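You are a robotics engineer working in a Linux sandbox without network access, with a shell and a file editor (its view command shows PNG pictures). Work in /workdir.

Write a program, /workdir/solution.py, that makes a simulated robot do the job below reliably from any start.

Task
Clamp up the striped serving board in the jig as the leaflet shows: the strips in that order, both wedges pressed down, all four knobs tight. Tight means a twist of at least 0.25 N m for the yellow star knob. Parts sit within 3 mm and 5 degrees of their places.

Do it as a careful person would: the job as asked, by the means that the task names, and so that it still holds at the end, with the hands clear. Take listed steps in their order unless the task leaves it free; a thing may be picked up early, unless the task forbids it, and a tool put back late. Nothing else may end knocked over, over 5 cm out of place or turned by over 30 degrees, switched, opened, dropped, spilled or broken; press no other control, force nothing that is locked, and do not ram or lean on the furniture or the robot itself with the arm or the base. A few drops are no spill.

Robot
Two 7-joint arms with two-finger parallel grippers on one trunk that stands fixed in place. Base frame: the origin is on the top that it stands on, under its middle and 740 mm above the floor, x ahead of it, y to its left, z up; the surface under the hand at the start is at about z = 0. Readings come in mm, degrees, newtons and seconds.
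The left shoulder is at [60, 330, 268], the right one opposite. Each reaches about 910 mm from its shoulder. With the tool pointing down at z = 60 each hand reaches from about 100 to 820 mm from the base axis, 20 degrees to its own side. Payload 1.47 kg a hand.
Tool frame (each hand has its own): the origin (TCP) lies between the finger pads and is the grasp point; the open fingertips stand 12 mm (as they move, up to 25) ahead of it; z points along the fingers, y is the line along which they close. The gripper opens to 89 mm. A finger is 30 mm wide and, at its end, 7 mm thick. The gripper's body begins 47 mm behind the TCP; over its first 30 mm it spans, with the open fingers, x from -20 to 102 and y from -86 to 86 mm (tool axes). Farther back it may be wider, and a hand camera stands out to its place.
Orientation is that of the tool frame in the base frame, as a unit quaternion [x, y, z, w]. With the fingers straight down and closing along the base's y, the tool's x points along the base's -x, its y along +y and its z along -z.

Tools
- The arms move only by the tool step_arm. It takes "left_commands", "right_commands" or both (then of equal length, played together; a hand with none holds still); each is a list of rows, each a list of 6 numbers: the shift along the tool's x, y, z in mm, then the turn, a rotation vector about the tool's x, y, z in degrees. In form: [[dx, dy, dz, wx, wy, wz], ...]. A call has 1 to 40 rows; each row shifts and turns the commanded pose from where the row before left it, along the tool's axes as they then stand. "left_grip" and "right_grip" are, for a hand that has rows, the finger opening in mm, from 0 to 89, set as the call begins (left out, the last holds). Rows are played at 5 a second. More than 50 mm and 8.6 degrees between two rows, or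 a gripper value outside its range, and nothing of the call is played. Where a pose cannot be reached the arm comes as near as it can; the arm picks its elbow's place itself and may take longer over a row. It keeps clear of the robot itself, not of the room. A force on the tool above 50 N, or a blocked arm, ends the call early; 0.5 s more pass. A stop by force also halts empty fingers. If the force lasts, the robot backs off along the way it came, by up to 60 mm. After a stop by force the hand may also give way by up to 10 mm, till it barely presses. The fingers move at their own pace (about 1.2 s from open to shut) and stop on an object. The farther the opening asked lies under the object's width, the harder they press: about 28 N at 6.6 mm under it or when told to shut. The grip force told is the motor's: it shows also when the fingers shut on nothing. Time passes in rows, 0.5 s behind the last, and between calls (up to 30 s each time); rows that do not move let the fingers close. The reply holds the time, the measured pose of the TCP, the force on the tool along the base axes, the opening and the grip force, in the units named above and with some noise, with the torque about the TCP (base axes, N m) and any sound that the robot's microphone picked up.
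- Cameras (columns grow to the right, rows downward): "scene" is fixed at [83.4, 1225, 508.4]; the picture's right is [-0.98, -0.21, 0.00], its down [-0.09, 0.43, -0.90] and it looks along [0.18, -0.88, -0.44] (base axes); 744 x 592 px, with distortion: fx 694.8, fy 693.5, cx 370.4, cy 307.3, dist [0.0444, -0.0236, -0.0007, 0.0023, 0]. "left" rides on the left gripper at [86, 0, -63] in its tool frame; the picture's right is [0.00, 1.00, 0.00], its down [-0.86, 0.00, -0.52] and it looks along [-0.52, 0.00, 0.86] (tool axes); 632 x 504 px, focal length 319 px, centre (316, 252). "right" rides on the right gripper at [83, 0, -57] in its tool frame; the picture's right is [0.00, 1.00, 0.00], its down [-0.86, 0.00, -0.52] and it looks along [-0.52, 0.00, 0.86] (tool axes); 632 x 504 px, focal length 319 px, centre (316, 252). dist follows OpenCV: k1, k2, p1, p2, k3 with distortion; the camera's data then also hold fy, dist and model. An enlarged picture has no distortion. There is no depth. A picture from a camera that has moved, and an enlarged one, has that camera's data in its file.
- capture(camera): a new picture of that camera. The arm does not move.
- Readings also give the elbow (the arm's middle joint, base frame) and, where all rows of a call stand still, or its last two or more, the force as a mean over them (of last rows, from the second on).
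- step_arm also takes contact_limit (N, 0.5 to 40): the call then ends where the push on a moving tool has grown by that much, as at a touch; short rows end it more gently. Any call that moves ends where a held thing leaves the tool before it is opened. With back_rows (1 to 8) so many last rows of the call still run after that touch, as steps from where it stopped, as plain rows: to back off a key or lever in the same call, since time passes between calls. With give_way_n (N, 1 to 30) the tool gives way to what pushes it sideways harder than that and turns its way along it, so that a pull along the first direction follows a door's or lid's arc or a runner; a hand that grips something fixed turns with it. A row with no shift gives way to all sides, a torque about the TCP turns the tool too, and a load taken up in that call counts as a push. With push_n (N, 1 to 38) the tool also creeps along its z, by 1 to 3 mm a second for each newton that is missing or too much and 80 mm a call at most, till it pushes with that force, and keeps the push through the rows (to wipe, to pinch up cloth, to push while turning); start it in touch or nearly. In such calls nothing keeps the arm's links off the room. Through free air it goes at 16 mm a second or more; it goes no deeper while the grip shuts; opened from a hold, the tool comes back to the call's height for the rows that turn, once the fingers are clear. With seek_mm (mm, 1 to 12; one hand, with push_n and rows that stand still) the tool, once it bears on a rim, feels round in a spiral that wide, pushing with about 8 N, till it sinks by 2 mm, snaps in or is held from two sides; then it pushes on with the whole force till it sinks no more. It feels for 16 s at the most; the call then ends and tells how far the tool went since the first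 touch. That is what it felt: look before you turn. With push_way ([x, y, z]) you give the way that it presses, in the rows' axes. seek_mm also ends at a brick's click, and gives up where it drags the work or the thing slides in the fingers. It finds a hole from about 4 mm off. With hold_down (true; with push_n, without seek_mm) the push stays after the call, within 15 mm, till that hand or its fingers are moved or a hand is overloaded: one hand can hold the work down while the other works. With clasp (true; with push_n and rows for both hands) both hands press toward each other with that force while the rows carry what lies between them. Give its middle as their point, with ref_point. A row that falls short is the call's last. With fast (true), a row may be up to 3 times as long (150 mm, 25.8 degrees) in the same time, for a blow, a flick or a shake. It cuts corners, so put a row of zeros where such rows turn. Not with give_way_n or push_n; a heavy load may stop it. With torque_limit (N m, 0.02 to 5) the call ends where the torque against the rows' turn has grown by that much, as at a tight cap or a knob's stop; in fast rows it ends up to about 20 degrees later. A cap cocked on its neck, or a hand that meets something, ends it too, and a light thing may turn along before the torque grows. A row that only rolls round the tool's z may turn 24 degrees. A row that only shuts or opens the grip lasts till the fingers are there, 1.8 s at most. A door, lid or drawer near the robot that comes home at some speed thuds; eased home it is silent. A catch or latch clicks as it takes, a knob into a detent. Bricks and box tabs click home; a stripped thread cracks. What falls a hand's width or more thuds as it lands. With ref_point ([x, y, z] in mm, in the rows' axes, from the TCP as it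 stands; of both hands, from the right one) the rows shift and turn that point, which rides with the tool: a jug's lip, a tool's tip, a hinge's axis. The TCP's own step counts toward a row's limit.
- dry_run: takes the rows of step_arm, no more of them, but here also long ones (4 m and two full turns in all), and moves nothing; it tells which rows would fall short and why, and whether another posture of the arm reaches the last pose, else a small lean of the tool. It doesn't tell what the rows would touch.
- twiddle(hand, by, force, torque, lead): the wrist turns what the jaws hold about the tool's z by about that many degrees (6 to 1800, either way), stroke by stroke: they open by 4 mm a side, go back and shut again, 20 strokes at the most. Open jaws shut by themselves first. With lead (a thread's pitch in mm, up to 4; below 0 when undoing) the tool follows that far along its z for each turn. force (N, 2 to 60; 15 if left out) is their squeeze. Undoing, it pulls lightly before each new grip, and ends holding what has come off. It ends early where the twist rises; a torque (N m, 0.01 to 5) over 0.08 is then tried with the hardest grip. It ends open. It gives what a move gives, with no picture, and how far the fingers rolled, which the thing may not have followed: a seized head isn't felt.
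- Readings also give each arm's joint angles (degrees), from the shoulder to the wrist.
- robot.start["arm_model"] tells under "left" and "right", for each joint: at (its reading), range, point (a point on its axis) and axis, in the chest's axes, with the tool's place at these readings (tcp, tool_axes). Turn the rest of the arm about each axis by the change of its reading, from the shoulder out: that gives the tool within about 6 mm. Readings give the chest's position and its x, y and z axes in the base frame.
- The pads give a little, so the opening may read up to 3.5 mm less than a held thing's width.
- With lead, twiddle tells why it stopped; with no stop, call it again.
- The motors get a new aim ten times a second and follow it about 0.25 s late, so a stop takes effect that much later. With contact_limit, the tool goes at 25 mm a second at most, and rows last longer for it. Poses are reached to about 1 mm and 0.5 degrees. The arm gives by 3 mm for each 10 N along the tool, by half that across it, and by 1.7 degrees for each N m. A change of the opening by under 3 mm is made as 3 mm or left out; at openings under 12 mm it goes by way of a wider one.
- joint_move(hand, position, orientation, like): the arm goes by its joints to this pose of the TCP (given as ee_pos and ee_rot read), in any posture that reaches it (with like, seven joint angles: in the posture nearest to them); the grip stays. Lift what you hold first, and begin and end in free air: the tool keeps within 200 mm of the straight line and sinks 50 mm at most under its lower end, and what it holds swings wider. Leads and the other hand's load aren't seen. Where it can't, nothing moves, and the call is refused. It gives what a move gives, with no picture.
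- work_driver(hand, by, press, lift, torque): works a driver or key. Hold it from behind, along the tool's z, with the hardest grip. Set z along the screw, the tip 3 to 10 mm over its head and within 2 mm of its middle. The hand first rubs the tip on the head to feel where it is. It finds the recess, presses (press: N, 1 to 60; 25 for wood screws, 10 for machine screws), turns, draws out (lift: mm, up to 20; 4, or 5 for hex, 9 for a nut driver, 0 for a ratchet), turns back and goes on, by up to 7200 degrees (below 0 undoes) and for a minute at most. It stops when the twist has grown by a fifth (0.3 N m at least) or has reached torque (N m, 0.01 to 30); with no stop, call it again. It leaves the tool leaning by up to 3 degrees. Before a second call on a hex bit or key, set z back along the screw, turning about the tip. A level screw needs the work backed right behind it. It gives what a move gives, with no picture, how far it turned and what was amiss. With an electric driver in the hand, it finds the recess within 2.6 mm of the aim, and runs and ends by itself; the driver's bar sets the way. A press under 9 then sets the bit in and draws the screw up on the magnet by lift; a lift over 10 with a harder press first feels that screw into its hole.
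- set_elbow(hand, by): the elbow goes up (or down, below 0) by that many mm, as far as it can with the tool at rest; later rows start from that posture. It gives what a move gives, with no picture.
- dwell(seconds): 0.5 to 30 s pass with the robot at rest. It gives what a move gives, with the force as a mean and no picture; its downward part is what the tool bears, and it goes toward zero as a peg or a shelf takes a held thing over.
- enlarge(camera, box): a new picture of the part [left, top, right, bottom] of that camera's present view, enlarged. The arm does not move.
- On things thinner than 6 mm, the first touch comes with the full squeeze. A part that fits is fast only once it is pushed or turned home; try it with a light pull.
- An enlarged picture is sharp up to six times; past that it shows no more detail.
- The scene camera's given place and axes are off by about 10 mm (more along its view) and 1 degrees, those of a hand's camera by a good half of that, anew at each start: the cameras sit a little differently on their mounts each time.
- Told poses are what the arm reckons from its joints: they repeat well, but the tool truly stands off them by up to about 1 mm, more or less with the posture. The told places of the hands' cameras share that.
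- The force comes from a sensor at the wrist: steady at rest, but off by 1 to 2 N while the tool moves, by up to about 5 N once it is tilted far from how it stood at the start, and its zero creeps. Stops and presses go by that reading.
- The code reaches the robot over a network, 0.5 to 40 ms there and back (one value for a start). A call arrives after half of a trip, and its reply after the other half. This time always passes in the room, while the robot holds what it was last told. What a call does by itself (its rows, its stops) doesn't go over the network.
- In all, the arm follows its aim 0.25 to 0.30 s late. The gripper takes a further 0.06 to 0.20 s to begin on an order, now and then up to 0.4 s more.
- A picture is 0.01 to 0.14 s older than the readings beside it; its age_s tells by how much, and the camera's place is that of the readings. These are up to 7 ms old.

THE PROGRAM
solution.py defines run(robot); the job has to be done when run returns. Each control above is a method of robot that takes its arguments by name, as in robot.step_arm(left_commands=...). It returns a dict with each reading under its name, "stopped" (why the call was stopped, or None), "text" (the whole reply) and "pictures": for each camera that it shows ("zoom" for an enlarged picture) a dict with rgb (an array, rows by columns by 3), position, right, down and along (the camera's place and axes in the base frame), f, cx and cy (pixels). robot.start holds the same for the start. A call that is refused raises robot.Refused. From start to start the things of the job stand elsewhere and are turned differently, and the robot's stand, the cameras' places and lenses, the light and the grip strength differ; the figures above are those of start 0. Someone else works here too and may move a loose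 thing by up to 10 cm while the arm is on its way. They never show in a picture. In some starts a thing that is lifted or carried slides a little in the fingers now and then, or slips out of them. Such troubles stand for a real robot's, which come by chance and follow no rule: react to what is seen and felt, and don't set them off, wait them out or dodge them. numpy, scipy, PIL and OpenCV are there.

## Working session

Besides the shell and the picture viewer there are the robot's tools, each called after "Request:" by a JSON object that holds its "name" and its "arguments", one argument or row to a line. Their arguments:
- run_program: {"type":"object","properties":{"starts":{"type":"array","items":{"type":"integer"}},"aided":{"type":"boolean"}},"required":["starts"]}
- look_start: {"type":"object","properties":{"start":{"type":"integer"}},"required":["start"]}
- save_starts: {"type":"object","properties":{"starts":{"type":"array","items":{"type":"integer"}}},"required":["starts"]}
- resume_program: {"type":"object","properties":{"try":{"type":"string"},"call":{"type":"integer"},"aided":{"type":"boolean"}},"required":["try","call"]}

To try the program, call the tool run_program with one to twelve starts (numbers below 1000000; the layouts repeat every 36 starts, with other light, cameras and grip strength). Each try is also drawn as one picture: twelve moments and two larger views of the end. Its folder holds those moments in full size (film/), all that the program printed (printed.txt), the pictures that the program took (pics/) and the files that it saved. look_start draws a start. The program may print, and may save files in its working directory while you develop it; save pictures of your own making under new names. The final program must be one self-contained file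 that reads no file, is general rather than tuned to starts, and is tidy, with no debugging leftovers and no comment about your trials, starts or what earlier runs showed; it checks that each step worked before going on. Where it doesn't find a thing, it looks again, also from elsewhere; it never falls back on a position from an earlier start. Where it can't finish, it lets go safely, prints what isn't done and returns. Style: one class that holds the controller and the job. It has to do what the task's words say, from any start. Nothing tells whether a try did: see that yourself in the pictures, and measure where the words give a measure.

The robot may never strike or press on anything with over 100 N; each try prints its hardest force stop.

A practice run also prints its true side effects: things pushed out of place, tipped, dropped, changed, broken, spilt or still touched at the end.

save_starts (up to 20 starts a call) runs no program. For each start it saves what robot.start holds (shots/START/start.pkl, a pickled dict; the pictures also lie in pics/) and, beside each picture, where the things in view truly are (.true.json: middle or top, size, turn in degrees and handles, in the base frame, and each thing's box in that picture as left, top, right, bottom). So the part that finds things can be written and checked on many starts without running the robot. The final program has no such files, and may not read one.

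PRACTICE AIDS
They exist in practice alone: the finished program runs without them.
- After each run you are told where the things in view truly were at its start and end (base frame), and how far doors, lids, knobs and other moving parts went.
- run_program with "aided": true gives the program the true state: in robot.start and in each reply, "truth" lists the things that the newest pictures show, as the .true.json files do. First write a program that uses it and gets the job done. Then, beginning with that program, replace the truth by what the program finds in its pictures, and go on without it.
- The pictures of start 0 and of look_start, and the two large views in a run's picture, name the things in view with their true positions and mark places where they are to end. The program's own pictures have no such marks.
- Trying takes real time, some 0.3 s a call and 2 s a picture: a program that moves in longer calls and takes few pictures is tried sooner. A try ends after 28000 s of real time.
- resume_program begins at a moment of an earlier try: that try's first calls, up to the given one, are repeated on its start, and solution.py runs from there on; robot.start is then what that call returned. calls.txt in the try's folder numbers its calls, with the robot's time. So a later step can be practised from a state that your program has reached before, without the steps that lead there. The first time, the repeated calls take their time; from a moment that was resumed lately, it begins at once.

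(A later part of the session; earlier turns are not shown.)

```bash
cd /workdir; sed -n 1,480p src/g_job.py
```

```text
# ---------------------------------------------------------------- the controller and the job

# Where to try next, in the jig's frame, when a part catches on its way in.
ALONG_RAILS = [(x, 0) for x in (3, -3, 6, -6, 9, -9)]
ROUND_GUIDE = [(0, -2), (0, 2), (1.5, 0), (-1.5, 0), (0, -4), (0, 4), (3, 0), (-3, 0), (0, -6), (0, 6)]
ROUND_STUD = np.vstack([ring(2.5, (90, 270, 30, 210, 150, 330), 0),
                        ring(5.0, (90, 270, 45, 225, 135, 315, 0, 180), 0)])[:, :2]


class BoardClamper:
    """Works with one hand at a time, while the other one waits at its side."""

    def __init__(self, robot):
        self.robot, self.state = robot, dict(robot.start)
        chest = pose(np.transpose(self.state["chest axes"]), self.state["chest position"])
        self.arms = {}
        for hand in HANDS:
            model, picture = self.state["arm_model"][hand], self.state["pictures"][hand]
            axes = np.transpose([picture["right"], picture["down"], picture["along"]])
            self.arms[hand] = Record(
                at=np.array(model["at"]), range=np.array(model["range"]), zeros=np.zeros(7),
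                point=moved(chest, model["point"]), axis=np.array(model["axis"]) @ chest[:3, :3].T,
                tool=chest @ pose(np.transpose(model["tool_axes"]), model["tcp"]),
                mount=inv(self.told(hand)) @ pose(axes, picture["position"]))
        self.room = leaflet_boxes(shift(545), 2400)  # wherever it may stand, till it is seen
        self.hand, self.loads, self.aim, self.setbacks = HANDS[0], {}, shift(), []
        self.jig, self.loose, self.placed, self.knobs = None, [], [], {}

    # ------------------------------------------------------------ readings and plain moves

    @property
    def load(self):
        return self.loads.get(self.hand)

    def told(self, hand):
        return pose(Rotation.from_quat(self.state[hand + "_ee_rot"]).as_matrix(),
                    self.state[hand + "_ee_pos"])

    def tool(self, hand=None):
        hand = hand or self.hand
        arm = self.arms[hand]
        return self.told(hand) @ tool_error(arm, self.state[hand + "_joint angles"], arm.zeros)

    def reading(self, name):
        return np.array(self.state[f"{self.hand}_{name}"])

    def call(self, control, **arguments):
        """Runs a control and returns why it stopped, if it did."""
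        try:
            reply = getattr(self.robot, control)(**arguments)
        except self.robot.Refused:
            return "refused"
        self.state.update(reply)
        if self.load and ("left the tool" in (reply.get("stopped") or "")
                          or self.reading("opening") < self.load.width - 4):
            del self.loads[self.hand]
            raise RuntimeError("the part slipped out of the fingers")
        return reply.get("stopped") or ""

    def play(self, rows, **options):
        """Plays the rows; false if something stopped them."""
        return not any(self.call("step_arm", **{self.hand + "_commands": rows[first:first + 40]},
                                 **options) for first in range(0, len(rows), 40))

    def grip(self, opening):
        self.play([STILL], **{self.hand + "_grip": float(min(opening, 89))})

    def move(self, *frames, step=40, **options):
        return self.play(rows_along([self.tool(), *frames], step, 8) + [STILL], **options)

    def reach(self, *frames, exact=True):
        """Moves through free air to the last of the frames; where it can't, it backs off."""
        start = frames[-2] if len(frames) > 1 else self.tool()
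        for _ in range(3):
            free = self.move(*frames)
            frames = frames[-1:]
            distance, angle = apart(self.tool(), frames[0])
            if not free or max(distance, 2 * angle) < (1.5 if exact else 6) or distance > 40:
                break
        if not free or distance > 6 or angle > 3:
            if apart(self.tool(), start)[0] < 150:
                self.move(start)
            raise RuntimeError("the arm fell short" if free else "the arm met something")

    def rise(self, height):
        self.reach(raised(self.tool(), height), exact=False)

    def feel(self, target, force, slow):
        """Moves toward the target till it touches, slowly at the end; the distance left."""
        way = self.tool()[:3, 3] - target[:3, 3]
        if norm(way) < slow + 5 or self.move(shift(*way * slow / norm(way)) @ target,
                                             step=5, contact_limit=force):
            self.move(target, step=2, contact_limit=force)
        return (self.tool()[:3, 3] - target[:3, 3]) @ way / norm(way)

    # ------------------------------------------------------------ moving about the room

    def surroundings(self, hand, margin=0):
        """The room and the rest of the robot, as they stand while this hand works."""
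        other = other_hand(hand)
        tool, joints = self.tool(other), self.state[other + "_joint angles"]
        if other == self.hand:
            tool = self.parking(other)
            joints = inverse(self.arms[other], tool)[0]
        return (self.room + stand_boxes([arm.point[0] for arm in self.arms.values()], margin)
                + arm_boxes(self.arms[other], joints, margin)
                + grown(carried(tool, hand_boxes(self.state[other + "_opening"])), margin))

    def covers(self, but=None, hand=None, margin=0):
        """Everything above the table that a hand can meet or that can hide a part from it."""
        boxes = self.surroundings(hand or self.hand, margin)
        if self.jig is not None:
            boxes += carried(self.jig, JIG)
        for part in self.loose + self.placed:
            if part is not but:
                boxes += carried(part.frame, part.kind.boxes)
        for holder, load in self.loads.items():
            if holder != self.hand and load is not but:
                boxes += carried(self.tool(holder) @ load.held, load.kind.boxes)
        return boxes

    def obstacles(self, but=None, hand=None, ground=0, margin=SELF_MARGIN):
        """The covers and the table; a higher ground allows for things that lie there unseen."""
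        table = block((-1200, 1200), (-1200, 1200), (-500, ground))
        return self.covers(but, hand, margin) + [table]

    def body(self):
        """The hand with its load, in the tool's frame."""
        load = carried(self.load.held, self.load.kind.boxes) if self.load else []
        return hand_boxes(self.reading("opening")) + load

    def route(self, goal, ways):
        """The nearest pair of exits from the hand and the goal with a clear way of the joints between."""
        arm, body = self.arms[self.hand], self.body()
        close, obstacles = (self.obstacles(ground=30, margin=SELF_MARGIN - less) for less in (0, 10))
        ends = product(*([end for way in ways for end in exits(arm, frame, joints, body, close, way)]
                         for frame, joints in ((self.tool(), self.reading("joint angles")),
                                               (goal, inverse(arm, goal)[0][0]))))
        ends = sorted(ends, key=lambda pair: pair[0].length + pair[1].length)
        for margin in (20, 8):
            roomy = [pair for pair in ends if min(pair[0].room, pair[1].room) > margin - 10]
            for first, last in roomy[::1 + len(roomy) // 150]:
                postures = sweep(first.joints, last.joints)
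                if (clearance(forward(arm, postures)[0], body, obstacles).min() > margin
                        and clearance(link_spots(arm, postures)[:, 4:], [cube(36)], obstacles).min() > 0):
                    return first, last
        return None

    def travel(self, goal, detour=True):
        """Goes up, across by the joints, and down; by way of the open middle if need be."""
        self.aim = goal
        distance, angle = apart(self.tool(), goal)
        if norm((goal - self.tool())[:2, 3]) > 10 or angle > 10:
            ends = self.route(goal, UP) or self.route(goal, UP + OUTWARD)
            if not ends and not detour:
                raise RuntimeError("there is no way there")
            if not ends:
                side = np.sign(self.arms[self.hand].point[0][1])
                self.travel(shift(350, 80 * side, 330) @ downward(180), False)
                return self.travel(goal, False)
            if ends[0].length:
                self.reach(ends[0].frame, exact=False)
            self.swing(ends[1])
        if max(apart(self.tool(), goal)) > 1.5:
            self.reach(goal)

    def swing(self, end):
        """Goes by the joints in short hops, which keep to the way that was checked."""
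        arm, joints = self.arms[self.hand], self.reading("joint angles")
        hops = np.linspace(joints, end.joints, int(abs(end.joints - joints)[:6].max() / 50) + 2)
        for first, last in zip(hops, hops[1:]):
            frames = forward(arm, sweep(first, last))[0]
            goal = end.frame if np.array_equal(last, hops[-1]) else frames[-1]
            told = goal @ inv(tool_error(arm, last, arm.zeros))
            stopped = self.call("joint_move", hand=self.hand, position=told[:3, 3].tolist(),
                                orientation=Rotation.from_matrix(told[:3, :3]).as_quat().tolist(),
                                like=last.tolist())
            if stopped == "refused":
                way = [*frames[4:-1:4], goal]
                rows = rows_along([self.tool(), *way], 200, 45)
                if "fall short" in self.robot.dry_run(**{self.hand + "_commands": rows})["text"]:
                    raise RuntimeError("the robot is in its own way")
                self.reach(*way, exact=False)
            elif stopped:
                raise RuntimeError("the arm met something")

    def parking(self, hand):
        """Out to the side and a little back, where the shoulder's bulge is out of the way."""
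        x, y, _ = self.arms[hand].point[0]
        return shift(x, y, 500) @ turn(z=115 * np.sign(y)) @ shift(370) @ downward()

    def use(self, hand):
        if hand != self.hand:
            self.travel(self.parking(self.hand))
            self.hand = hand

    def pose_costs(self, hand, frames, body, margin):
        """What it costs a hand to go to each of the frames; infinite if it can't be there."""
        obstacles = self.obstacles(hand=hand, ground=min(margin, 25), margin=max(24 - margin, 10))
        costs = np.where(clearance(frames, body, obstacles) > margin, 0.0, np.inf)
        free = np.isfinite(costs)
        if free.any():
            costs[free] += reach_costs(self.arms[hand], frames[free], obstacles)
        return costs + self.blame(hand, frames) + [
            np.dot(apart(self.tool(hand), frame), (1 / 500, 1 / 150)) for frame in frames]

    def blame(self, hand, frames):
        """Costs for those of the frames at or under which this hand has had trouble before."""
        costs = np.zeros(len(frames))
        for failed, aim in self.setbacks:
            alike = (frames[:, :3, :3] * aim[:3, :3]).sum((1, 2)) > 2.9
            costs += 4 * alike * (failed == hand) * (norm((frames - aim)[:, :2, 3], axis=1) < 20)
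        return costs

    def go_to_any(self, frames, opening, height):
        """Takes an empty hand to this height over the handiest of the frames, and returns that."""
        for hand, limit in ((self.hand, 5), (other_hand(self.hand), 9), (self.hand, 12)):
            costs = self.pose_costs(hand, raised(np.array(frames), height), hand_boxes(opening), 3)
            if costs.min() < limit:
                self.use(hand)
                self.grip(opening)
                self.travel(raised(frames[costs.argmin()], height))
                return frames[costs.argmin()]
        raise RuntimeError("neither hand gets there")

    # ------------------------------------------------------------ looking

    def look(self):
        self.call("capture", camera=self.hand)
        picture = self.state["pictures"][self.hand]
        view = make_view(picture, self.tool(), self.arms[self.hand].mount, self.reading("opening"))
        view.hand, view.told, view.joints = self.hand, self.told(self.hand), self.reading("joint angles")
        return view

    def share_shown(self, hand, tool, points, planes):
        """The share of the points that the open hand's camera would show from this pose."""
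        picture = self.robot.start["pictures"][hand]
        camera = tool @ self.arms[hand].mount
        local = moved(inv(camera), points)
        field = 0.92 * np.array([picture["cx"], picture["cy"]]) / picture["f"]
        body = self.body() if self.load else hand_boxes(89)
        fingers = box_planes(carried(tool, body[:7] + body[11:]))
        return np.mean((abs(local[:, :2]) < field * local[:, 2:]).all(1)
                       & ~hidden(camera[:3, 3], points, np.vstack([fingers, planes])))

    def look_at(self, points, distance, but=None, unlike=(), stay=False):
        """A view of the points, from another side than the views given as unlike.

        The other hand takes it if it sees much better, unless this one is to stay at work.
        """
        middle, options, loaded = points.mean(0), [], bool(self.load)
        for hand, toll in ((self.hand, 0), (other_hand(self.hand), 3)):
            if toll and (stay or loaded or any(cost < toll + 2 for cost, _, _ in options)):
                break
            frames, costs = outlooks(self.arms[hand].mount, middle, distance * np.array([1, 1.25, 1.6]))
            costs += self.pose_costs(hand, frames, self.body() if loaded else hand_boxes(89), 25)
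            for view in unlike:
                sides = [eye / norm(eye, axis=-1, keepdims=True) for eye in (
                    (frames @ self.arms[hand].mount)[:, :3, 3] - middle, view.camera[:3, 3] - middle)]
                costs += 5 * np.maximum(1 - norm(sides[0] - sides[1], axis=1) / 0.6, 0)
            planes = box_planes(self.covers(but, hand))
            options += [(toll + costs[k] + 8 - 8 * self.share_shown(hand, frames[k], points, planes),
                         hand, frames[k]) for k in np.argsort(costs)[:40] if np.isfinite(costs[k])]
        for _, hand, frame in sorted(options, key=lambda option: option[0])[:4]:
            try:
                self.use(hand)
                self.travel(frame)
                if not loaded and self.reading("opening") < 85:
                    self.grip(89)
                return self.look()
            except RuntimeError as trouble:
                if loaded and not self.load:
                    raise
                print(f"Looking from elsewhere: {trouble}.")
        raise RuntimeError("there is nowhere to look from")

    def look_over(self, x, y, distance, **options):
        steps = np.array([-0.3, 0, 0.3]) * distance
        return self.look_at(grid(x + steps, y + steps, 65.0).reshape(-1, 3), distance, **options)

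    def find_jig(self):
        """Looks over the table till the jig shows, and returns the views taken."""
        views = []
        for y in (100, -150, 400, -400):
            views.append(self.look_over(380, y * (1 if self.hand == "left" else -1), 440))
            self.jig = outline_jig(views, (400, 0), (400, 700), 5)
            if self.jig is not None:
                return views
        raise RuntimeError("the jig isn't to be seen")

    def calibrate(self, views):
        """Finds how this hand's camera and joints sit, from the jig's screws in views that differ widely."""
        screws, hand, arm = moved(self.jig, SCREWS + (0, 0, 2)), self.hand, self.arms[self.hand]
        frames = np.concatenate([outlooks(arm.mount, screws.mean(0) + (0, aside, 0), (200, 290, 400))[0]
                                 for aside in (-130, 0, 130)])
        planes, costs = box_planes(self.covers()), self.pose_costs(hand, frames, hand_boxes(89), 40)
        frames = [frame for frame, cost in zip(frames, costs)
                  if cost < 4 and self.share_shown(hand, frame, screws, planes) > 0.6]
        for _ in range(min(len(frames), 9)):
            self.travel(max(frames, key=lambda frame: min(
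                np.dot(apart(view.tool, frame), (1, 2)) for view in views)))
            views.append(self.look())
        for slack in (18, 8, 4):
            jig, agreed = fit_screws(views, self.jig, slack, arm=arm)
            self.jig = jig @ turn(z=0 if guides_side(views, jig) > 0 else 180)
        if agreed < 20:
            raise RuntimeError("too few of the jig's screws were found")

    def track_jig(self, *views, guess=None):
        """Follows the jig, which is loose, by its screws; false if the views don't settle it."""
        jig, covers = self.jig if guess is None else guess, self.covers()
        covers = covers + carried(self.tool(), self.body()[11:]) if guess is None else []
        for slack in (6,) if guess is None else (14, 5):
            jig, agreed = fit_screws(views, jig, slack, covers)
        distance, angle = apart(self.jig, jig)
        if agreed < (2 if distance < 3 and angle < 1 else 4):
            return False
        for part in self.placed:
            part.frame = jig @ inv(self.jig) @ part.frame
        self.jig = jig
        return True

    def refind_jig(self):
        """Looks at the whole jig from farther and farther off till its place is settled."""
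        views = []
        for distance in (280, 360, 440):
            screws = moved(self.jig, SCREWS + (0, 0, 2))
            views.append(self.look_at(screws, distance, unlike=views, stay=True))
            if self.track_jig(views[-1]):
                return
            jig = outline_jig(views, self.jig[:2, 3], (340, 340), 4)
            if jig is not None and self.track_jig(
                    *views, guess=jig @ turn(z=180 * (apart(jig, self.jig)[1] > 90))):
                return
        raise RuntimeError("the jig's screws aren't to be seen")

    def hover(self, frame):
        """Takes the hand to a pose in the jig's frame and sees that the jig is where it was."""
        self.travel(self.jig @ frame)
        if not self.track_jig(self.look()):
            self.refind_jig()
            self.travel(self.jig @ frame)

    def notice(self, view):
        """Brings the list of loose parts up to date with a view."""
        for part in list(self.loose):
            covers = self.covers(part)
            if silhouette(part.kind, part.frame, view, box_planes(own_hand(view) + covers))[2] > 0.6:
                fit = fit_part(part.kind, part.frame, [view], covers, 9)
                distance = apart(view.camera, fit.frame)[0]
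                if fit.agreement < 0.5:
                    self.forget(part)
                elif fit.score > 0.7 and distance < part.distance:
                    part.frame, part.distance = fit.frame, distance
        for group in FAMILIES:
            while any([self.recognise(view, group, outline)
                       for outline in blobs(view, group, self.covers())]):
                pass

    def forget(self, part):
        self.loose = [other for other in self.loose if other is not part]

    def recognise(self, view, group, outline):
        """Lists the part that makes an outline, if there is one."""
        x, y, _ = onto(view, outline, 10).mean(0)
        if not (-100 < x < 750 and abs(y - self.jig[1, 3]) < 680
                and norm(view.camera[:3, 3] - (x, y, 0)) < 750):
            return False
        covers = self.covers()
        part = best_fit([(kind, frame) for kind in KINDS if kind.colour in group
                         for frame in guesses(kind, view, outline)], [view], covers)
        solid = covers[len(self.room):]
        if part.score < 0.68 or clearance(part.frame, part.kind.boxes, solid)[0] < -6:
            return False
        part.distance = apart(view.camera, part.frame)[0]
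        self.loose.append(part)
        return True

    def surplus(self, kind):
        return sum(part.kind is kind for part in self.loose + self.placed) - kind.count

    def missing(self, kinds):
        return [kind for kind in kinds if self.surplus(kind) < 0]

    def heap_choices(self, kind, view, spot, reach):
        """Guesses for a fallen part, told apart from the listed things of its colour."""
        alike = [box for part in self.loose + self.placed if family(part.kind) == family(kind)
                 for box in carried(part.frame, part.kind.boxes)]
        frames = heap_guesses(kind, view, spot, reach, self.surroundings(view.hand) + alike)
        return [(kind, frame) for frame in frames]

    def scan(self, x, y, kinds):
        """Looks round a spot for parts on the table, then for these kinds on top of things."""
        view = self.look_over(x, y, 330)
        self.notice(view)
        for kind in kinds:
            if self.missing([kind]):
                for _, frame in self.heap_choices(kind, view, (x, y), 200)[:1]:
                    self.inspect(Record(kind=kind, frame=frame))

    def search(self, kinds):
        """Looks round the table till all parts of these kinds are listed."""
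        for part in list(self.loose):
            if (self.surplus(part.kind) > 0 and part.distance > 0
                    and family(part.kind) in map(family, self.missing(kinds))):
                self.inspect(part)
        for x, ys in ((130, (200, -200, 0, 450, -450)), (400, (400, -400, 0))):
            for y in ys:
                if self.missing(kinds):
                    self.scan(x, self.jig[1, 3] + y, kinds)

    def survey(self):
        for self.hand in HANDS:
            self.rise(max(380 - self.tool()[2, 3], 1))
        for self.hand in HANDS[::-1]:
            self.travel(self.parking(self.hand))
        views, calibrated = self.find_jig(), []
        beyond = carried(shift(y=self.jig[1, 3]), BEYOND)
        self.room = self.room[:1] + beyond
        for hand in sorted(HANDS, key=lambda hand: hand != self.hand):
            self.use(hand)
            side = 1 if hand == "left" else -1
            own = [self.look_over(330, self.jig[1, 3] + side * 330, 440, stay=True)]
            own += [view for view in views if view.hand == hand]
            self.calibrate(own)
            calibrated += own
            foot = find_leaflet(calibrated, self.jig)
            if foot is not None:
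                self.room = leaflet_boxes(foot) + beyond
            for view in own:
                self.notice(view)
        self.search(KINDS)

    def inspect(self, part):
        """Looks closely at a loose part, from two sides unless it is plain how it lies."""
        points = moved(part.frame, np.vstack([corners(box) for box in part.kind.boxes]))
        if not any(lies_as(part.kind, part.frame, rest) for rest in part.kind.rests):
            points[:, 2] = np.maximum(points[:, 2], BOARD + 2)
        kinds, views = [kind for kind in KINDS if family(kind) == family(part.kind)], []
        while len(views) < 2:
            views.append(self.look_at(points, 140 + part.kind.size.max() / 2, part, views, bool(views)))
            outline = project(views[-1], moved(part.frame, part.kind.points))
            fit = best_fit([(part.kind, part.frame)] + [
                (kind, frame) for kind in kinds for frame in guesses(kind, views[-1], outline)],
                views, self.covers(part))
            plain = fit.score > 0.8 and any(lies_as(fit.kind, fit.frame, rest) for rest in fit.kind.rests)
            if plain and fit.kind.long:
                break
        self.forget(part)
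        if not plain:
            choices = [choice for kind in self.missing(kinds)
                       for choice in self.heap_choices(kind, views[0], part.frame[:2, 3], 70)]
            aslant = best_fit(choices + [(fit.kind, fit.frame)], views, self.covers(), ASLANT)
            if aslant.score > fit.score + 0.08 and (
                    aslant.kind.long or clearance(aslant.frame, aslant.kind.boxes, self.covers())[0] < 4):
                fit = aslant
        if fit.score > 0.6:
            fit.distance = 0
            self.loose.append(fit)
        self.notice(views[-1])

    def check(self, kind, goal, slack):
        """Sees that a part of this kind is at its place in the jig, and lists it."""
        points = moved(self.jig @ goal, np.vstack([corners(box) for box in kind.boxes]))
        points[:, 2] = max(points[:, 2].max(), BOARD) + 2
        views = []
        while len(views) < 3:
            views.append(self.look_at(points, 260, unlike=views))
            if not self.track_jig(views[-1]):
                self.refind_jig()
            fit = fit_part(kind, self.jig @ goal, views[-1:], self.covers(), 6)
            miss = abs(untwist(inv(self.jig @ goal) @ fit.frame))
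            if fit.agreement > 0.6 and (miss < (3, slack, 3, 3, 3, slack)).all():
                self.placed.append(Record(kind=kind, frame=self.jig @ goal))
                return
        raise RuntimeError(f"the {kind.name} isn't in its place")

    # ------------------------------------------------------------ planning a part's way
```

```bash
cd /workdir; sed -n 481,940p src/g_job.py
```

```text
    def pick_costs(self, hand, part, frame):
        """The costs of a part's grasps; close by the robot, those that it may just allow count too."""
        own = part.kind.grasps.cost + self.blame(hand, frame @ part.kind.grasps.frame)
        costs = np.full(len(own), np.inf)
        for less, toll in ((0, 0), (5, 8), (12, 14))[:3 if frame[0, 3] < 260 else 1]:
            if costs.min() > toll:
                obstacles = self.obstacles(part, hand, margin=SELF_MARGIN - less)
                costs = np.minimum(costs, grasp_costs(self.arms[hand], part.kind, frame, obstacles,
                                                      own + toll, 7))
        return costs

    def place_costs(self, hand, part, goal, costs):
        """For each of the kind's twins, the costs of its grasps with the part set into the jig."""
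        kind, obstacles = part.kind, self.obstacles(part, hand)
        if kind is KNOB:
            angle = self.stroke_range(hand, goal[:2, 3])[1]
            upright = (kind.grasps.frame[:, 2, 2] < -0.999) & (angle >= 108)
            costs = np.where(upright, costs + (288 - angle) / 100, np.inf)
        if kind is OAK:
            ahead = -inv(kind.grasps.frame)[:, 0, 3]
            costs = costs + abs(ahead - 45) / 45
        return np.array([grasp_costs(self.arms[hand], kind, frame, obstacles,
                                     costs + self.blame(hand, frame @ kind.grasps.frame), 5)
                         for frame in self.jig @ goal @ np.array(kind.twins)])

    def direct_plan(self, part, frame, goal):
        """The best way for one hand to take a part that lies at frame to its goal."""
        plans = []
        for hand in HANDS:
            costs = self.place_costs(hand, part, goal, self.pick_costs(hand, part, frame))
            twin, grasp = np.unravel_index(costs.argmin(), costs.shape)
            plans.append(Record(part=part, hand=hand, grasp=grasp, twin=part.kind.twins[twin],
                                cost=costs.min() + 0.6 * (hand != self.hand)))
        return min(plans, key=lambda plan: plan.cost)

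    def free_spots(self, part, rest):
        """Frames on the table where a part could lie with room round it, handy ones first."""
        places = product(range(160, 521, 30), self.jig[1, 3] + np.arange(-540, 541, 30))
        turns = np.array([turn(z=yaw) @ rest for yaw in range(0, 360, 30)])
        frames = np.concatenate([shift(x, y) @ turns for x, y in places])
        room = clearance(frames, part.kind.boxes, self.covers(part, margin=SELF_MARGIN))
        costs = norm(frames[:, :2, 3] - (330, self.jig[1, 3] / 2), axis=1) / 8 - np.minimum(room, 45)
        spots = []
        for k in np.argsort(costs):
            if room[k] > 20 and all(np.dot(apart(frames[k], spot), (1, 1.5)) > 100 for spot in spots):
                spots.append(frames[k])
                if len(spots) == 20:
                    break
        return spots

    def relay_plan(self, part, goal, rest):
        """The best way to lay a part down elsewhere in this rest, with an eye to its goal."""
        best = Record(cost=np.inf)
        picks = {hand: self.pick_costs(hand, part, part.frame) for hand in HANDS}
        obstacles = {hand: self.obstacles(part, hand) for hand in HANDS}
        for spot in self.free_spots(part, rest):
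            ways = [(grasp_costs(self.arms[hand], part.kind, spot @ twin, obstacles[hand], picks[hand], 7),
                     hand, twin) for hand, twin in product(HANDS, part.kind.twins)]
            costs, hand, twin = min(ways, key=lambda way: way[0].min())
            if costs.min() < best.cost - 4:
                cost = costs.min() + min(self.direct_plan(part, spot, goal).cost, 20) + 3
                if cost < best.cost:
                    best = Record(part=part, hand=hand, grasp=costs.argmin(), spot=spot @ twin, cost=cost)
            if best.cost < 9:
                break
        return best

    def aside_plan(self, part):
        """The best way just to take a part up; a bar by its end, which leaves room for a hand-over."""
        toll = 4 * (abs(part.kind.grasps.frame[:, 0, 3]) < 55) * part.kind.long
        costs = np.array([self.pick_costs(hand, part, part.frame) + toll for hand in HANDS])
        hand, grasp = np.unravel_index(costs.argmin(), costs.shape)
        return Record(part=part, hand=HANDS[hand], grasp=grasp, cost=costs.min() + 30)

    def plan(self, kind, goal):
        """What to do next to get a part of this kind to its goal; one on top of things goes first."""
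        parts = [part for part in self.loose if part.kind is kind]
        parts = [part for part in parts
                 if not any(lies_as(kind, part.frame, rest) for rest in kind.rests)] or parts
        if not parts:
            raise RuntimeError(f"no {kind.name} is to be seen")
        plans = [self.direct_plan(part, part.frame, goal) for part in parts]
        best = min(plans, key=lambda plan: plan.cost - (plan.part.distance == 0))
        unsure = [plan for plan in plans if plan.part.distance > 0]
        if best.cost < 7 or unsure:
            return best if best.cost < 7 else min(unsure, key=lambda plan: plan.cost)
        neighbours = [other for other in self.loose if other.kind in PARTS and any(
            clearance(part.frame, kind.boxes, carried(other.frame, other.kind.boxes))[0] < 25
            for part in parts)]
        for rest in kind.rests[:1 if kind.long else None]:
            best = cheapest([best] + [self.relay_plan(part, goal, rest) for part in parts])
            if np.isfinite(best.cost):
                return best
        return cheapest([best] + [self.aside_plan(part) for part in neighbours])

    # ------------------------------------------------------------ handling parts

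    def take(self, part, number):
        """Shuts the fingers on a part with one of its kind's grasps, after a last look."""
        kind = part.kind
        grasp, width = kind.grasps.frame[number], kind.grasps.width[number]
        room = clearance(withdrawn(part.frame @ grasp, 8), hand_boxes(width + 7),
                         self.obstacles(part, margin=0))[0]
        self.grip(width + 7 + 2 * np.clip(room - 3, 0, 5))
        self.travel(withdrawn(part.frame @ grasp, 55))
        fit = fit_part(kind, part.frame, [self.look()], self.covers(part), 6, (4, 4, 0.3, 0.2, 0.2, 4))
        part.distance = np.inf
        if fit.agreement < 0.55 or max(apart(fit.frame, part.frame)) > 5:
            raise RuntimeError(f"the {kind.name} isn't where it was seen")
        self.reach(withdrawn(part.frame @ grasp, 40))
        if self.feel(part.frame @ grasp, 6, 25) > 3:
            raise RuntimeError("the fingers met something")
        self.grip(width - 8)
        if abs(self.reading("opening") - width) > 2.5:
            raise RuntimeError(f"the fingers didn't shut on the {kind.name}")
        offset = untwist(inv(self.tool()) @ part.frame @ grasp) * (1, 0, 1, 0, 1, 0)
        self.forget(part)
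        self.loads[self.hand] = Record(kind=kind, width=width, held=twist(offset) @ inv(grasp))

    def release(self, spare, height=60):
        """Opens the fingers by this much and takes them away from the load."""
        self.grip(self.loads.pop(self.hand).width + spare)
        self.reach(withdrawn(self.tool(), height), exact=False)

    def put_down(self, spot):
        target, kind = spot @ inv(self.load.held), self.load.kind
        self.travel(raised(target, 55))
        if self.feel(raised(target, -5), 5, 25) > 22:
            raise RuntimeError("something lies in the way")
        self.loose.append(Record(kind=kind, frame=spot, distance=np.inf))
        self.release(12)

    def put_aside(self):
        """Lays the load on a free spot, its usual way up if the grasp allows that."""
        load = self.load
        for rest in load.kind.rests:
            spots = np.reshape([spot @ twin for spot in self.free_spots(load, rest)
                                for twin in load.kind.twins], (-1, 4, 4))
            tools = raised(spots @ inv(load.held), 8)
            costs = (self.pose_costs(self.hand, tools, hand_boxes(load.width + 12), 3)
                     + np.where(tools[:, 2, 2] < -0.55, 1 + tools[:, 2, 2], np.inf))
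            if np.isfinite(costs).any():
                return self.put_down(spots[costs.argmin()])
        raise RuntimeError(f"there is nowhere to put the {load.kind.name}")

    def drag(self, part):
        """Draws a part that the fingers can't get round into the open, with their tips on its top."""
        others, boxes = self.covers(part, margin=SELF_MARGIN), part.kind.boxes
        ways = np.concatenate([ring(length, range(0, 360, 20), 0) for length in (30, 55)])
        rooms = np.array([clearance([shift(*way * share) @ part.frame for share in np.arange(7) / 6],
                                    boxes, others) for way in ways])
        free = rooms.min(1) > min(rooms[0, 0] - 1, 4)
        way = ways[np.argmax(np.where(free, np.minimum(rooms[:, -1], 24), -99)
                             - abs(ways @ part.frame[:3, 1]) / 20)]
        x, y, _ = part.frame[:3, 3]
        top = shift(x, y, moved(part.frame, part.kind.points)[:, 2].max() + fingertip(0))
        start = self.go_to_any([shift(*share * way) @ top @ downward(yaw) for share in (0, 0.1)
                                for yaw in range(0, 360, 30)], 0, 8)
        part.distance = np.inf
        if abs(self.feel(raised(start, -6), 2, 14) - 6) < 5:
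            self.play([STILL] * 3, push_n=5)
            self.move(shift(*way) @ self.tool(), step=4, push_n=5)
            part.frame = shift(*way) @ part.frame
        self.rise(60)

    def hand_over(self):
        """Passes a bar that lay on its side to the other hand, which grips its other two faces."""
        giver, taker, load, kind = self.hand, other_hand(self.hand), self.load, self.load.kind
        lean = turn(x=-45 * np.sign(self.arms[giver].point[0][1]))
        tools = np.array([shift(380, 0, 250) @ turn(z=yaw) @ lean @ downward(camera)
                          @ shift(*-load.held[:3, 3]) for yaw in (0, -25, 25) for camera in (0, 180)])
        usual = kind.rests[0] @ np.array(kind.twins)[:, None] @ kind.grasps.frame
        grasps = np.where(usual[..., 2, 2].min(0) < -0.95, kind.grasps.cost, np.inf)
        obstacles, body = self.obstacles(hand=taker), grown(hand_boxes(load.width + 20), 30)
        costs = np.array([
            grasp_costs(self.arms[taker], kind, tool @ load.held, obstacles + carried(tool, body),
                        grasps + cost + self.blame(taker, tool @ load.held @ kind.grasps.frame), 17)
            for tool, cost in zip(tools, self.pose_costs(giver, tools, self.body(), 20))])
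        if np.isinf(costs.min()):
            raise RuntimeError(f"the {kind.name} can't be handed over")
        meeting, grasp = np.unravel_index(costs.argmin(), costs.shape)
        self.travel(tools[meeting])
        load.frame, self.hand = self.tool() @ load.held, taker
        self.take(load, grasp)
        self.hand = giver
        self.release(20)
        self.use(taker)

    def fetch(self, kind, goal):
        """Brings a part over its goal in the jig; returns the goal turned as the part is held."""
        for _ in range(16):
            if not any(part.kind is kind for part in self.loose):
                self.search([kind])
            plan = self.plan(kind, goal)
            part = plan.part
            if np.isfinite(plan.cost):
                self.use(plan.hand)
            if part.distance > 0:
                self.inspect(part)
                continue
            if np.isinf(plan.cost):
                self.drag(part)
                continue
            self.take(part, plan.grasp)
            self.rise(55)
            if hasattr(plan, "twin"):
                self.hover(raised(goal @ plan.twin @ inv(self.load.held), 70))
                return goal @ plan.twin
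            if hasattr(plan, "spot"):
                self.put_down(plan.spot)
                continue
            if part.kind.long and abs(self.load.held[1, 2]) > 0.7:
                self.hand_over()
            self.put_aside()
        raise RuntimeError(f"the {kind.name} couldn't be brought to the jig")

    def lower(self, goal, offset, start, depth):
        """Lowers the load from this height at an offset from its goal; how high it catches.

        A bar that catches at one end hardly pushes back but twists in the fingers.
        """
        target = self.jig @ shift(*offset) @ goal @ inv(self.load.held)
        self.reach(raised(target, start))
        self.play([STILL] * 2)
        torque, mouth = self.reading("torque"), depth - 6
        height = self.feel(raised(target, mouth), 5, start) + mouth
        self.play([STILL] * 2)
        if height > mouth + 1.5 or norm(self.reading("torque") - torque) > 0.15:
            return height
        return self.feel(raised(target, -4), 5, start) - 4

    def insert(self, goal, depth, offsets):
        """Lowers the load into a seat of this depth; where it catches, tries beside it.

        If it stops a little high everywhere, it has slid down in the fingers.
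        """
        start, tried = depth + 8, []
        for offset in [(0, 0), *offsets]:
            height = self.lower(goal, offset, start, depth)
            if height < depth / 4:
                return
            tried.append((height, tuple(offset)))
            start = max(height, depth) + 5
            self.rise(start - height)
            if len(tried) > 2 and min(tried)[0] < 7:
                break
        height, offset = min(tried)
        if height > 7 or self.lower(goal, offset, start, depth) > 7:
            raise RuntimeError(f"the {self.load.kind.name} doesn't go in")

    def recover(self):
        """Gets the hands clear and empty after something went wrong, and looks for lost parts."""
        if not self.load:
            self.grip(self.reading("opening") + 8)
        self.move(withdrawn(self.tool(), np.clip(150 - self.tool()[2, 3], 30, 150)))
        x, y = self.tool()[:2, 3]
        for hand in sorted(self.loads, key=lambda hand: hand != self.hand):
            self.use(hand)
            self.put_aside()
        if self.jig is not None:
            self.scan(np.clip(x, 130, 500), np.clip(y, self.jig[1, 3] - 500, self.jig[1, 3] + 500), PARTS)
            self.search(PARTS)

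    # ------------------------------------------------------------ the steps of the job

    def lay_strip(self, number):
        """Sets a strip down with room for a finger, then pushes it against the others."""
        kind = STRIPS[number]
        width = kind.size[1]
        back = FENCE - sum(strip.size[1] for strip in STRIPS[:number + 1])
        goal = shift(0, back + width / 2, FLOOR + kind.size[2] / 2)
        spot = shift(y=-18) @ goal
        strip = next((part for part in self.loose if part.kind is kind and any(
            np.less(apart(self.jig @ goal, part.frame @ twin), (21, 4)).all() for twin in kind.twins)), None)
        if not strip:
            self.insert(self.fetch(kind, spot), 12, ALONG_RAILS)
            self.release(5)
        tips, thickness = (BOARD - 6.5, 7.2) if number == len(STRIPS) - 1 else (FLOOR + 4, 13.3)
        behind = self.jig @ shift(0, back - 22 - thickness, tips + fingertip(0))
        self.forget(strip)
        behind = self.go_to_any([behind @ downward(yaw) for yaw in (0, 180)], 0, 55)
        if self.feel(behind, 5, 30) > 3:
            raise RuntimeError("there is no room behind the strip")
        toward = self.jig[:3, 1]
        for _ in range(3):
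            gap = self.feel(shift(*26 * toward) @ behind, 7, 30) - 4
            self.reach(shift(*-5 * toward) @ self.tool())
            if gap < 1.5:
                break
        self.rise(60)
        self.check(kind, goal, 2.5)

    def lay_pressure_bar(self):
        back = FENCE - sum(strip.size[1] for strip in STRIPS)
        goal = shift(0, back - 10, FLOOR + 12)
        self.insert(self.fetch(PRESSURE_BAR, shift(y=-6) @ goal), 12, ALONG_RAILS)
        self.reach(raised(self.tool(), 2))
        self.feel(shift(*10 * self.jig[:3, 1]) @ self.tool(), 8, 12)
        self.release(12)
        self.check(PRESSURE_BAR, goal, 2.5)

    def set_wedge(self, x):
        goal = shift(x, -78.5, 58)
        self.insert(self.fetch(WEDGE, shift(0, -1, 4) @ goal), 30, ROUND_GUIDE)
        self.release(10)
        self.check(WEDGE, raised(goal, 1), 5)

    def press_wedge(self, x):
        top = self.jig @ shift(x, -78.5, 88 + fingertip(0))
        top = self.go_to_any([top @ downward(yaw) for yaw in range(0, 360, 90)], 0, 25)
        self.feel(raised(top, -4), 6, 30)
        self.play([STILL] * 8, push_n=36)
        height = self.tool()[2, 3] - top[2, 3]
        self.play([[0, 0, -7, 0, 0, 0]] * 5)
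        if height > 2:
            raise RuntimeError("the wedge doesn't go down")

    def lay_oak_bar(self, x):
        goal = shift(x, 0, BOARD + 9) @ turn(z=90)
        self.insert(self.fetch(OAK, goal), 28, ROUND_STUD)
        self.release(12)
        self.check(OAK, goal, 3)

    def stroke_range(self, hand, stud):
        """The first tool pose and the angle of the longest stroke that a hand has at a stud."""
        arm = self.arms[hand]
        frames = np.array([shift(*stud) @ downward(yaw) for yaw in range(0, 360, 18)])
        tools = raised(self.jig @ frames, BOARD + 48)
        joints, costs = inverse(arm, tools)
        room = clearance(tools, hand_boxes(54), self.surroundings(hand, SELF_MARGIN))
        free = (costs < 4) & (abs(joints[:, 6]) < 160) & (room > 8)
        order = np.argsort(joints[:, 6] * (arm.axis[6] @ arm.tool[:3, 2]))
        best = max((run[free[run]] for run in np.split(order, np.flatnonzero(~free[order]))), key=len)
        return (frames[best[0]], 36 * ((len(best) - 1) // 2)) if len(best) else (None, 0)

    def roll(self, angle, **options):
        count = max(int(np.ceil(abs(angle) / 24)), 1)
        return self.play([[0, 0, 0, 0, 0, float(angle / count)]] * count, **options)

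    def start_knob(self, stud):
        """Seats a knob on a stud and turns it till a light pull shows that the thread holds."""
        self.fetch(KNOB, shift(*stud, STUD_TOP + 11))
        for x, y in [(0, 0), *ROUND_STUD]:
            first, angle = self.stroke_range(self.hand, stud)
            middle = self.load.held[:3, 3]
            seat = shift(x, y, STUD_TOP + 11) @ first @ shift(*-middle)
            self.travel(raised(self.jig @ seat, 12))
            self.feel(raised(self.jig @ seat, -5), 4, 17)
            self.roll(angle, push_n=5, ref_point=middle.tolist())
            if not self.play([[0, 0, -1, 0, 0, 0]] * 8, contact_limit=4):
                break
            self.hover(raised(inv(self.jig) @ self.tool(), 60))
        else:
            raise RuntimeError("the knob's thread doesn't catch")
        self.grip(self.loads.pop(self.hand).width + 10)
        self.knobs[stud] = Record(hand=self.hand, turned=angle, offset=np.zeros(3))
        self.placed.append(Record(kind=KNOB, frame=self.jig @ shift(*stud, STUD_TOP + 7)))

    def round_knob(self, stud, share):
        """Sets the open fingers round a knob, this share into the stroke; returns the stroke's angle."""
        knob = self.knobs[stud]
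        first, angle = self.stroke_range(knob.hand, stud)
        middle = max(STUD_TOP + 10 - PITCH * knob.turned / 360, BOARD + 29)
        frame = shift(*knob.offset) @ raised(first, middle + fingertip(35.5)) @ turn(z=share * angle)
        if self.hand == knob.hand and norm((self.tool() - self.jig @ frame)[:3, 3]) < 8:
            rolled = (untwist(inv(self.jig @ first) @ self.tool())[5] + 30) % 360 - 30
            self.roll(share * angle - rolled)
            self.reach(self.jig @ frame)
        else:
            self.use(knob.hand)
            self.hover(raised(frame, 70))
            self.grip(46)
            self.reach(raised(self.jig @ frame, 28))
            if self.feel(self.jig @ frame, 6, 28) > 3:
                raise RuntimeError("the fingers met something")
        return angle

    def run_down(self, stud, limit=None):
        """Turns a knob down its stud, by so many degrees in all or till it meets the bar."""
        knob = self.knobs[stud]
        for _ in range(24):
            if limit and knob.turned >= limit:
                return self.rise(50)
            angle = self.round_knob(stud, 0)
            angle = min(angle, limit - knob.turned) if limit else angle
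            self.grip(26)
            if abs(self.reading("opening") - 36) > 2.5:
                raise RuntimeError("the fingers didn't shut on the knob")
            start = inv(self.jig) @ self.tool()
            knob.offset += start[:3, 1] * (start[:2, 1] @ (start[:2, 3] - stud - knob.offset[:2]))
            free = self.roll(angle, push_n=3, torque_limit=0.15)
            knob.turned += angle if free else untwist(inv(self.jig @ start) @ self.tool())[5] % 360
            self.grip(46)
            if not free and knob.turned > 1500:
                return self.rise(50)
        raise RuntimeError("the knob doesn't come down")

    def tighten(self, stud):
        for _ in range(6):
            angle = self.round_knob(stud, 0.5)
            if "torque asked" in self.call("twiddle", hand=self.hand, by=min(angle / 2, 108), force=40,
                                           torque=0.4, lead=PITCH):
                return self.rise(50)
        raise RuntimeError("the knob doesn't get tight")

    def attempt(self, name, step, *arguments):
        """Does a step, and tidies up and tries again where it goes wrong; false if it stays undone."""
        for setbacks in range(7):
            try:
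                if setbacks:
                    self.recover()
                step(*arguments)
                return True
            except RuntimeError as trouble:
                print(f"{name}: {trouble}.")
                self.setbacks.append((self.hand, self.aim))
        return False

    def finish(self):
        """Lets go of whatever is held, on top of what lies under it if need be, and stands back."""
        for self.hand in sorted(HANDS, key=lambda hand: hand != self.hand):
            if self.load:
                self.feel(raised(self.tool(), -self.tool()[2, 3]), 4, 120)
                self.release(12)
            self.travel(self.parking(self.hand))

    def steps(self):
        return ([("Finding the jig and the parts", self.survey)]
                + [(f"Laying strip {k + 1}", self.lay_strip, k) for k in range(len(STRIPS))]
                + [("Laying the pressure bar", self.lay_pressure_bar)]
                + [("Setting a wedge", self.set_wedge, x) for x in GUIDES]
                + [("Pressing a wedge", self.press_wedge, x) for x in GUIDES]
                + [("Laying an oak bar", self.lay_oak_bar, x) for x in (-96, 96)]
                + [step for x in (-96, 96) for step in (
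                    ("Starting a knob", self.start_knob, (x, -108)),
                    ("Running a knob down", self.run_down, (x, -108), 1400),
                    ("Starting a knob", self.start_knob, (x, 108)),
                    ("Running a knob down", self.run_down, (x, 108)),
                    ("Running a knob down", self.run_down, (x, -108)))]
                + [("Pressing a wedge again", self.press_wedge, x) for x in GUIDES]
                + [("Tightening a knob", self.tighten, stud) for stud in STUDS])

    def work(self):
        steps = self.steps()
        while steps and self.attempt(*steps[0]):
            steps.pop(0)
        if steps:
            print("Not done:", "; ".join(step[0].lower() for step in steps))
        self.attempt("Standing back", self.finish)


def run(robot):
    BoardClamper(robot).work()
```

```bash
cd /workdir; cat dev/hook.py; cat dev/lg.sh; ls runs/024_start13/v | sed -n 20,70p | tr '\n' ' '; python3 dev/sv.py runs/024_start13 /tmp/a.jpg 3 .7 178 187 189
```

```text
# ---- development hook (not part of the final program)
import pickle, time, sys, os, traceback, builtins
np.set_printoptions(suppress=True, precision=1, linewidth=200)
_log = open('log.txt', 'w'); _n = [0, 0]; _t0 = time.time()
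def L(*a): builtins.print(*a, file=_log, flush=True)
def print(*a): builtins.print(*a); L('##', *a)
def _who():
    f = sys._getframe(2); out = []
    while f and len(out) < 12:
        if f.f_code.co_name in BoardClamper.__dict__ and f.f_code.co_name not in ('play', 'call', 'work', 'attempt', 'move'): out.append(f.f_code.co_name)
        f = f.f_back
    return '<'.join(out[:4])
_call = BoardClamper.call
def call(self, control, **k):
    _n[0] += 1; who = _who(); h = self.hand; err = None
    try: out = _call(self, control, **k)
    except RuntimeError as e: err = e; out = None; L(_n[0], 'EXC', e)
    r = self.state
    if out == 'refused': L(_n[0], 'REFUSED', control, who, k.get('position')); return out
    S = self.state; rows = k.get(h + '_commands', [])
    opts = {a: b for a, b in k.items() if not a.endswith('_commands') and a not in ('camera', 'hand', 'orientation', 'like', 'position', 'ref_point')}
    if control != 'capture':
        extra = ' | '.join(l for l in r['text'].split('\n') if not l.startswith(('left_', 'right_', 'chest', 'time_s', 'left joints', 'right joints', 'stopped', 'stops so')))
        L(_n[0], '%.0f/%.0f' % (S['time_s'], time.time() - _t0), h[0], control[:4], who, len(rows), opts or '', 'p', S[h + '_ee_pos'], 'F', S[h + '_contact_force'], 'T%.2f,%.2f,%.2f' % tuple(S[h + '_torque']), 'o', S[h + '_opening'], 'q', np.int32(S[h + '_joint angles']), (r.get('stopped') or '')[:110], extra[:250])
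    if err: raise err
    return out
BoardClamper.call = call
_look = BoardClamper.look
def look(self):
    v = _look(self); _n[1] += 1; v.n = _n[0]; os.makedirs('v', exist_ok=True)
    L(_n[0], 'LOOK', sys._getframe(1).f_code.co_name, sys._getframe(2).f_code.co_name)
    cv2.imwrite('v/%04d.png' % v.n, v.rgb[..., ::-1])
    lite = lambda P: [(KINDS.index(p.kind), p.frame) for p in P]
    pickle.dump(dict(tool=v.tool, mount=self.arms[self.hand].mount, told=v.told, joints=v.joints, zeros=self.arms[self.hand].zeros, hand=self.hand, opening=v.opening, jig=self.jig, loose=lite(self.loose), placed=lite(self.placed),
                     load=self.load and (KINDS.index(self.load.kind), self.load.held), who=sys._getframe(1).f_code.co_name + '<' + sys._getframe(2).f_code.co_name, truth=self.state.get('truth')), open('v/%04d.pkl' % v.n, 'wb'))
    return v
BoardClamper.look = look
_fit = fit_part
def fit_part(kind, frame, *a, **k):
    f = _fit(kind, frame, *a, **k); who = sys._getframe(1).f_code.co_name
    if who in ('take', 'check'): L('   fit', who, kind.name, '%.2f %.2f' % (f.score, f.agreement), untwist(inv(frame) @ f.frame))
    return f
def _wrap(name, show):
    old = getattr(BoardClamper, name)
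    def new(self, *a, **k):
        j = self.jig; r = old(self, *a, **k); L('  ', name, show(self, r, j, *a)); return r
    setattr(BoardClamper, name, new)
_ls = lambda s: ' '.join('%s(%.0f,%.0f,%.0f)' % (p.kind.name[:4] * (p.kind is not STAND) or 'STND', *p.frame[:3, 3]) for p in s.loose)
_wrap('track_jig', lambda s, r, j, *a: (r, untwist(inv(j) @ s.jig)[[0, 1, 5]]))
_wrap('calibrate', lambda s, r, j, *a: (untwist(s.arms[s.hand].mount), untwist(s.jig)[[0, 1, 5]], s.arms[s.hand].zeros * 10))
_wrap('survey', lambda s, r, j, *a: (_ls(s), [k.name for k in s.missing(KINDS)], untwist(s.room[0][0] @ shift(-100, 0, -152.5) @ turn(y=-24))))
_wrap('inspect', lambda s, r, j, *a: _ls(s))
_wrap('take', lambda s, r, j, *a: untwist(s.load.held))
_wrap('feel', lambda s, r, j, *a: '%.1f' % r)
_wrap('plan', lambda s, r, j, *a: (r.part.kind.name, r.part.frame[:3, 3], r.hand, round(float(r.cost), 1), 'direct' if hasattr(r, 'twin') else r.spot[:3, 3] if hasattr(r, 'spot') else 'aside', untwist(r.part.kind.grasps.frame[r.grasp])))
_att = BoardClamper.attempt
def attempt(self, name, step, *a):
    L('==== %s %s call %d' % (name, a, _n[0]))
    lite = lambda P: [dict(vars(p), kind=KINDS.index(p.kind)) for p in P]
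    pickle.dump(dict(start=self.robot.start, hand=self.hand, jig=self.jig, arms=self.arms, room=self.room, loose=lite(self.loose), placed=lite(self.placed), k=self._k, knobs=self.knobs, n=_n[0], setbacks=self.setbacks), open('state_%d.pkl' % _n[0], 'wb'))
    self._k += 1
    if STOP is not None and self._k > STOP: raise SystemExit
    return _att(self, name, step, *a)
BoardClamper.attempt = attempt
def run(robot):
    class R:
        def __getattr__(s, n): return getattr(robot, n)
        def dry_run(s, **k):
            _n[0] += 1; r = robot.dry_run(**k); L(_n[0], 'dry', r['text'][:330].replace('\n', ' ')); return r
    r = R(); st = None
    if RESUME.endswith('.pkl'):
        st = pickle.load(open(RESUME, 'rb')); r.start = st['start']; _n[0] = int(RESUME.split('_')[-1][:-4])
    c = BoardClamper(r); c._k = 0
    if st:
        c.state.update(robot.start); c._k = st['k']
        for a in ('hand', 'jig', 'arms', 'room', 'knobs', 'setbacks'): setattr(c, a, st.get(a, getattr(c, a)))
        for h in st.get('mounts', ()): c.arms[h].mount = st['mounts'][h]
        for a in ('loose', 'placed'): setattr(c, a, [Record(**dict(p, kind=KINDS[p['kind']])) for p in st[a]])
        steps = c.steps()[st['k']:]; c.steps = lambda: steps
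    try: c.work()
    except SystemExit: pass
    except Exception: print(traceback.format_exc())
    L('END', time.time() - _t0)
if INJECT:
    _rng = np.random.default_rng(INJECT); _due = [None]; _take = BoardClamper.take; _call2 = BoardClamper.call
    def take(self, part, number):
        _take(self, part, number)
        if len(self.loads) == 1 and _rng.random() < 0.4: _due[0] = int(_rng.integers(1, 4))
    def call(self, control, **k):
        if _due[0] is not None and control != 'capture':
            _due[0] -= 1
            if _due[0] < 0 and self.load and self.tool()[2, 3] < 190:
                _due[0] = None; w = self.loads.pop(self.hand).width
                _call2(self, 'step_arm', **{self.hand + '_commands': [STILL], self.hand + '_grip': w + 6.0})
                raise RuntimeError('INJECTED drop')
            if not self.load: _due[0] = None
        return _call2(self, control, **k)
    BoardClamper.take = take; BoardClamper.call = call
#!/bin/bash
# lg.sh run from to [all]
F='reach<travel\|LOOK'; [ -n "$4" ] && F='zzzz'
sed -n "$2,$3p" /workdir/runs/$1/log.txt | grep -v "$F" | sed 's/step //; s/stopped in row/SR/; s/the force on the tool changed by as much as was asked.*/TOUCH/; s/; the commanded pose is now the measured one//; s/  */ /g; s/, /,/g; s/_limit//; s/\(\.[0-9]\)[0-9]\{3,\}/\1/g' | cut -c1-${W:-230}
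0039.png 0041.pkl 0041.png 0048.pkl 0048.png 0051.pkl 0051.png 0054.pkl 0054.png 0057.pkl 0057.png 0059.pkl 0059.png 0062.pkl 0062.png 0064.pkl 0064.png 0067.pkl 0067.png 0070.pkl 0070.png 0073.pkl 0073.png 0076.pkl 0076.png 0079.pkl 0079.png 0087.pkl 0087.png 0101.pkl 0101.png 0103.pkl 0103.png 0106.pkl 0106.png 0115.pkl 0115.png 0129.pkl 0129.png 0132.pkl 0132.png 0135.pkl 0135.png 0144.pkl 0144.png 0167.pkl 0167.png 0175.pkl 0175.png 0178.pkl 0178.png 
```

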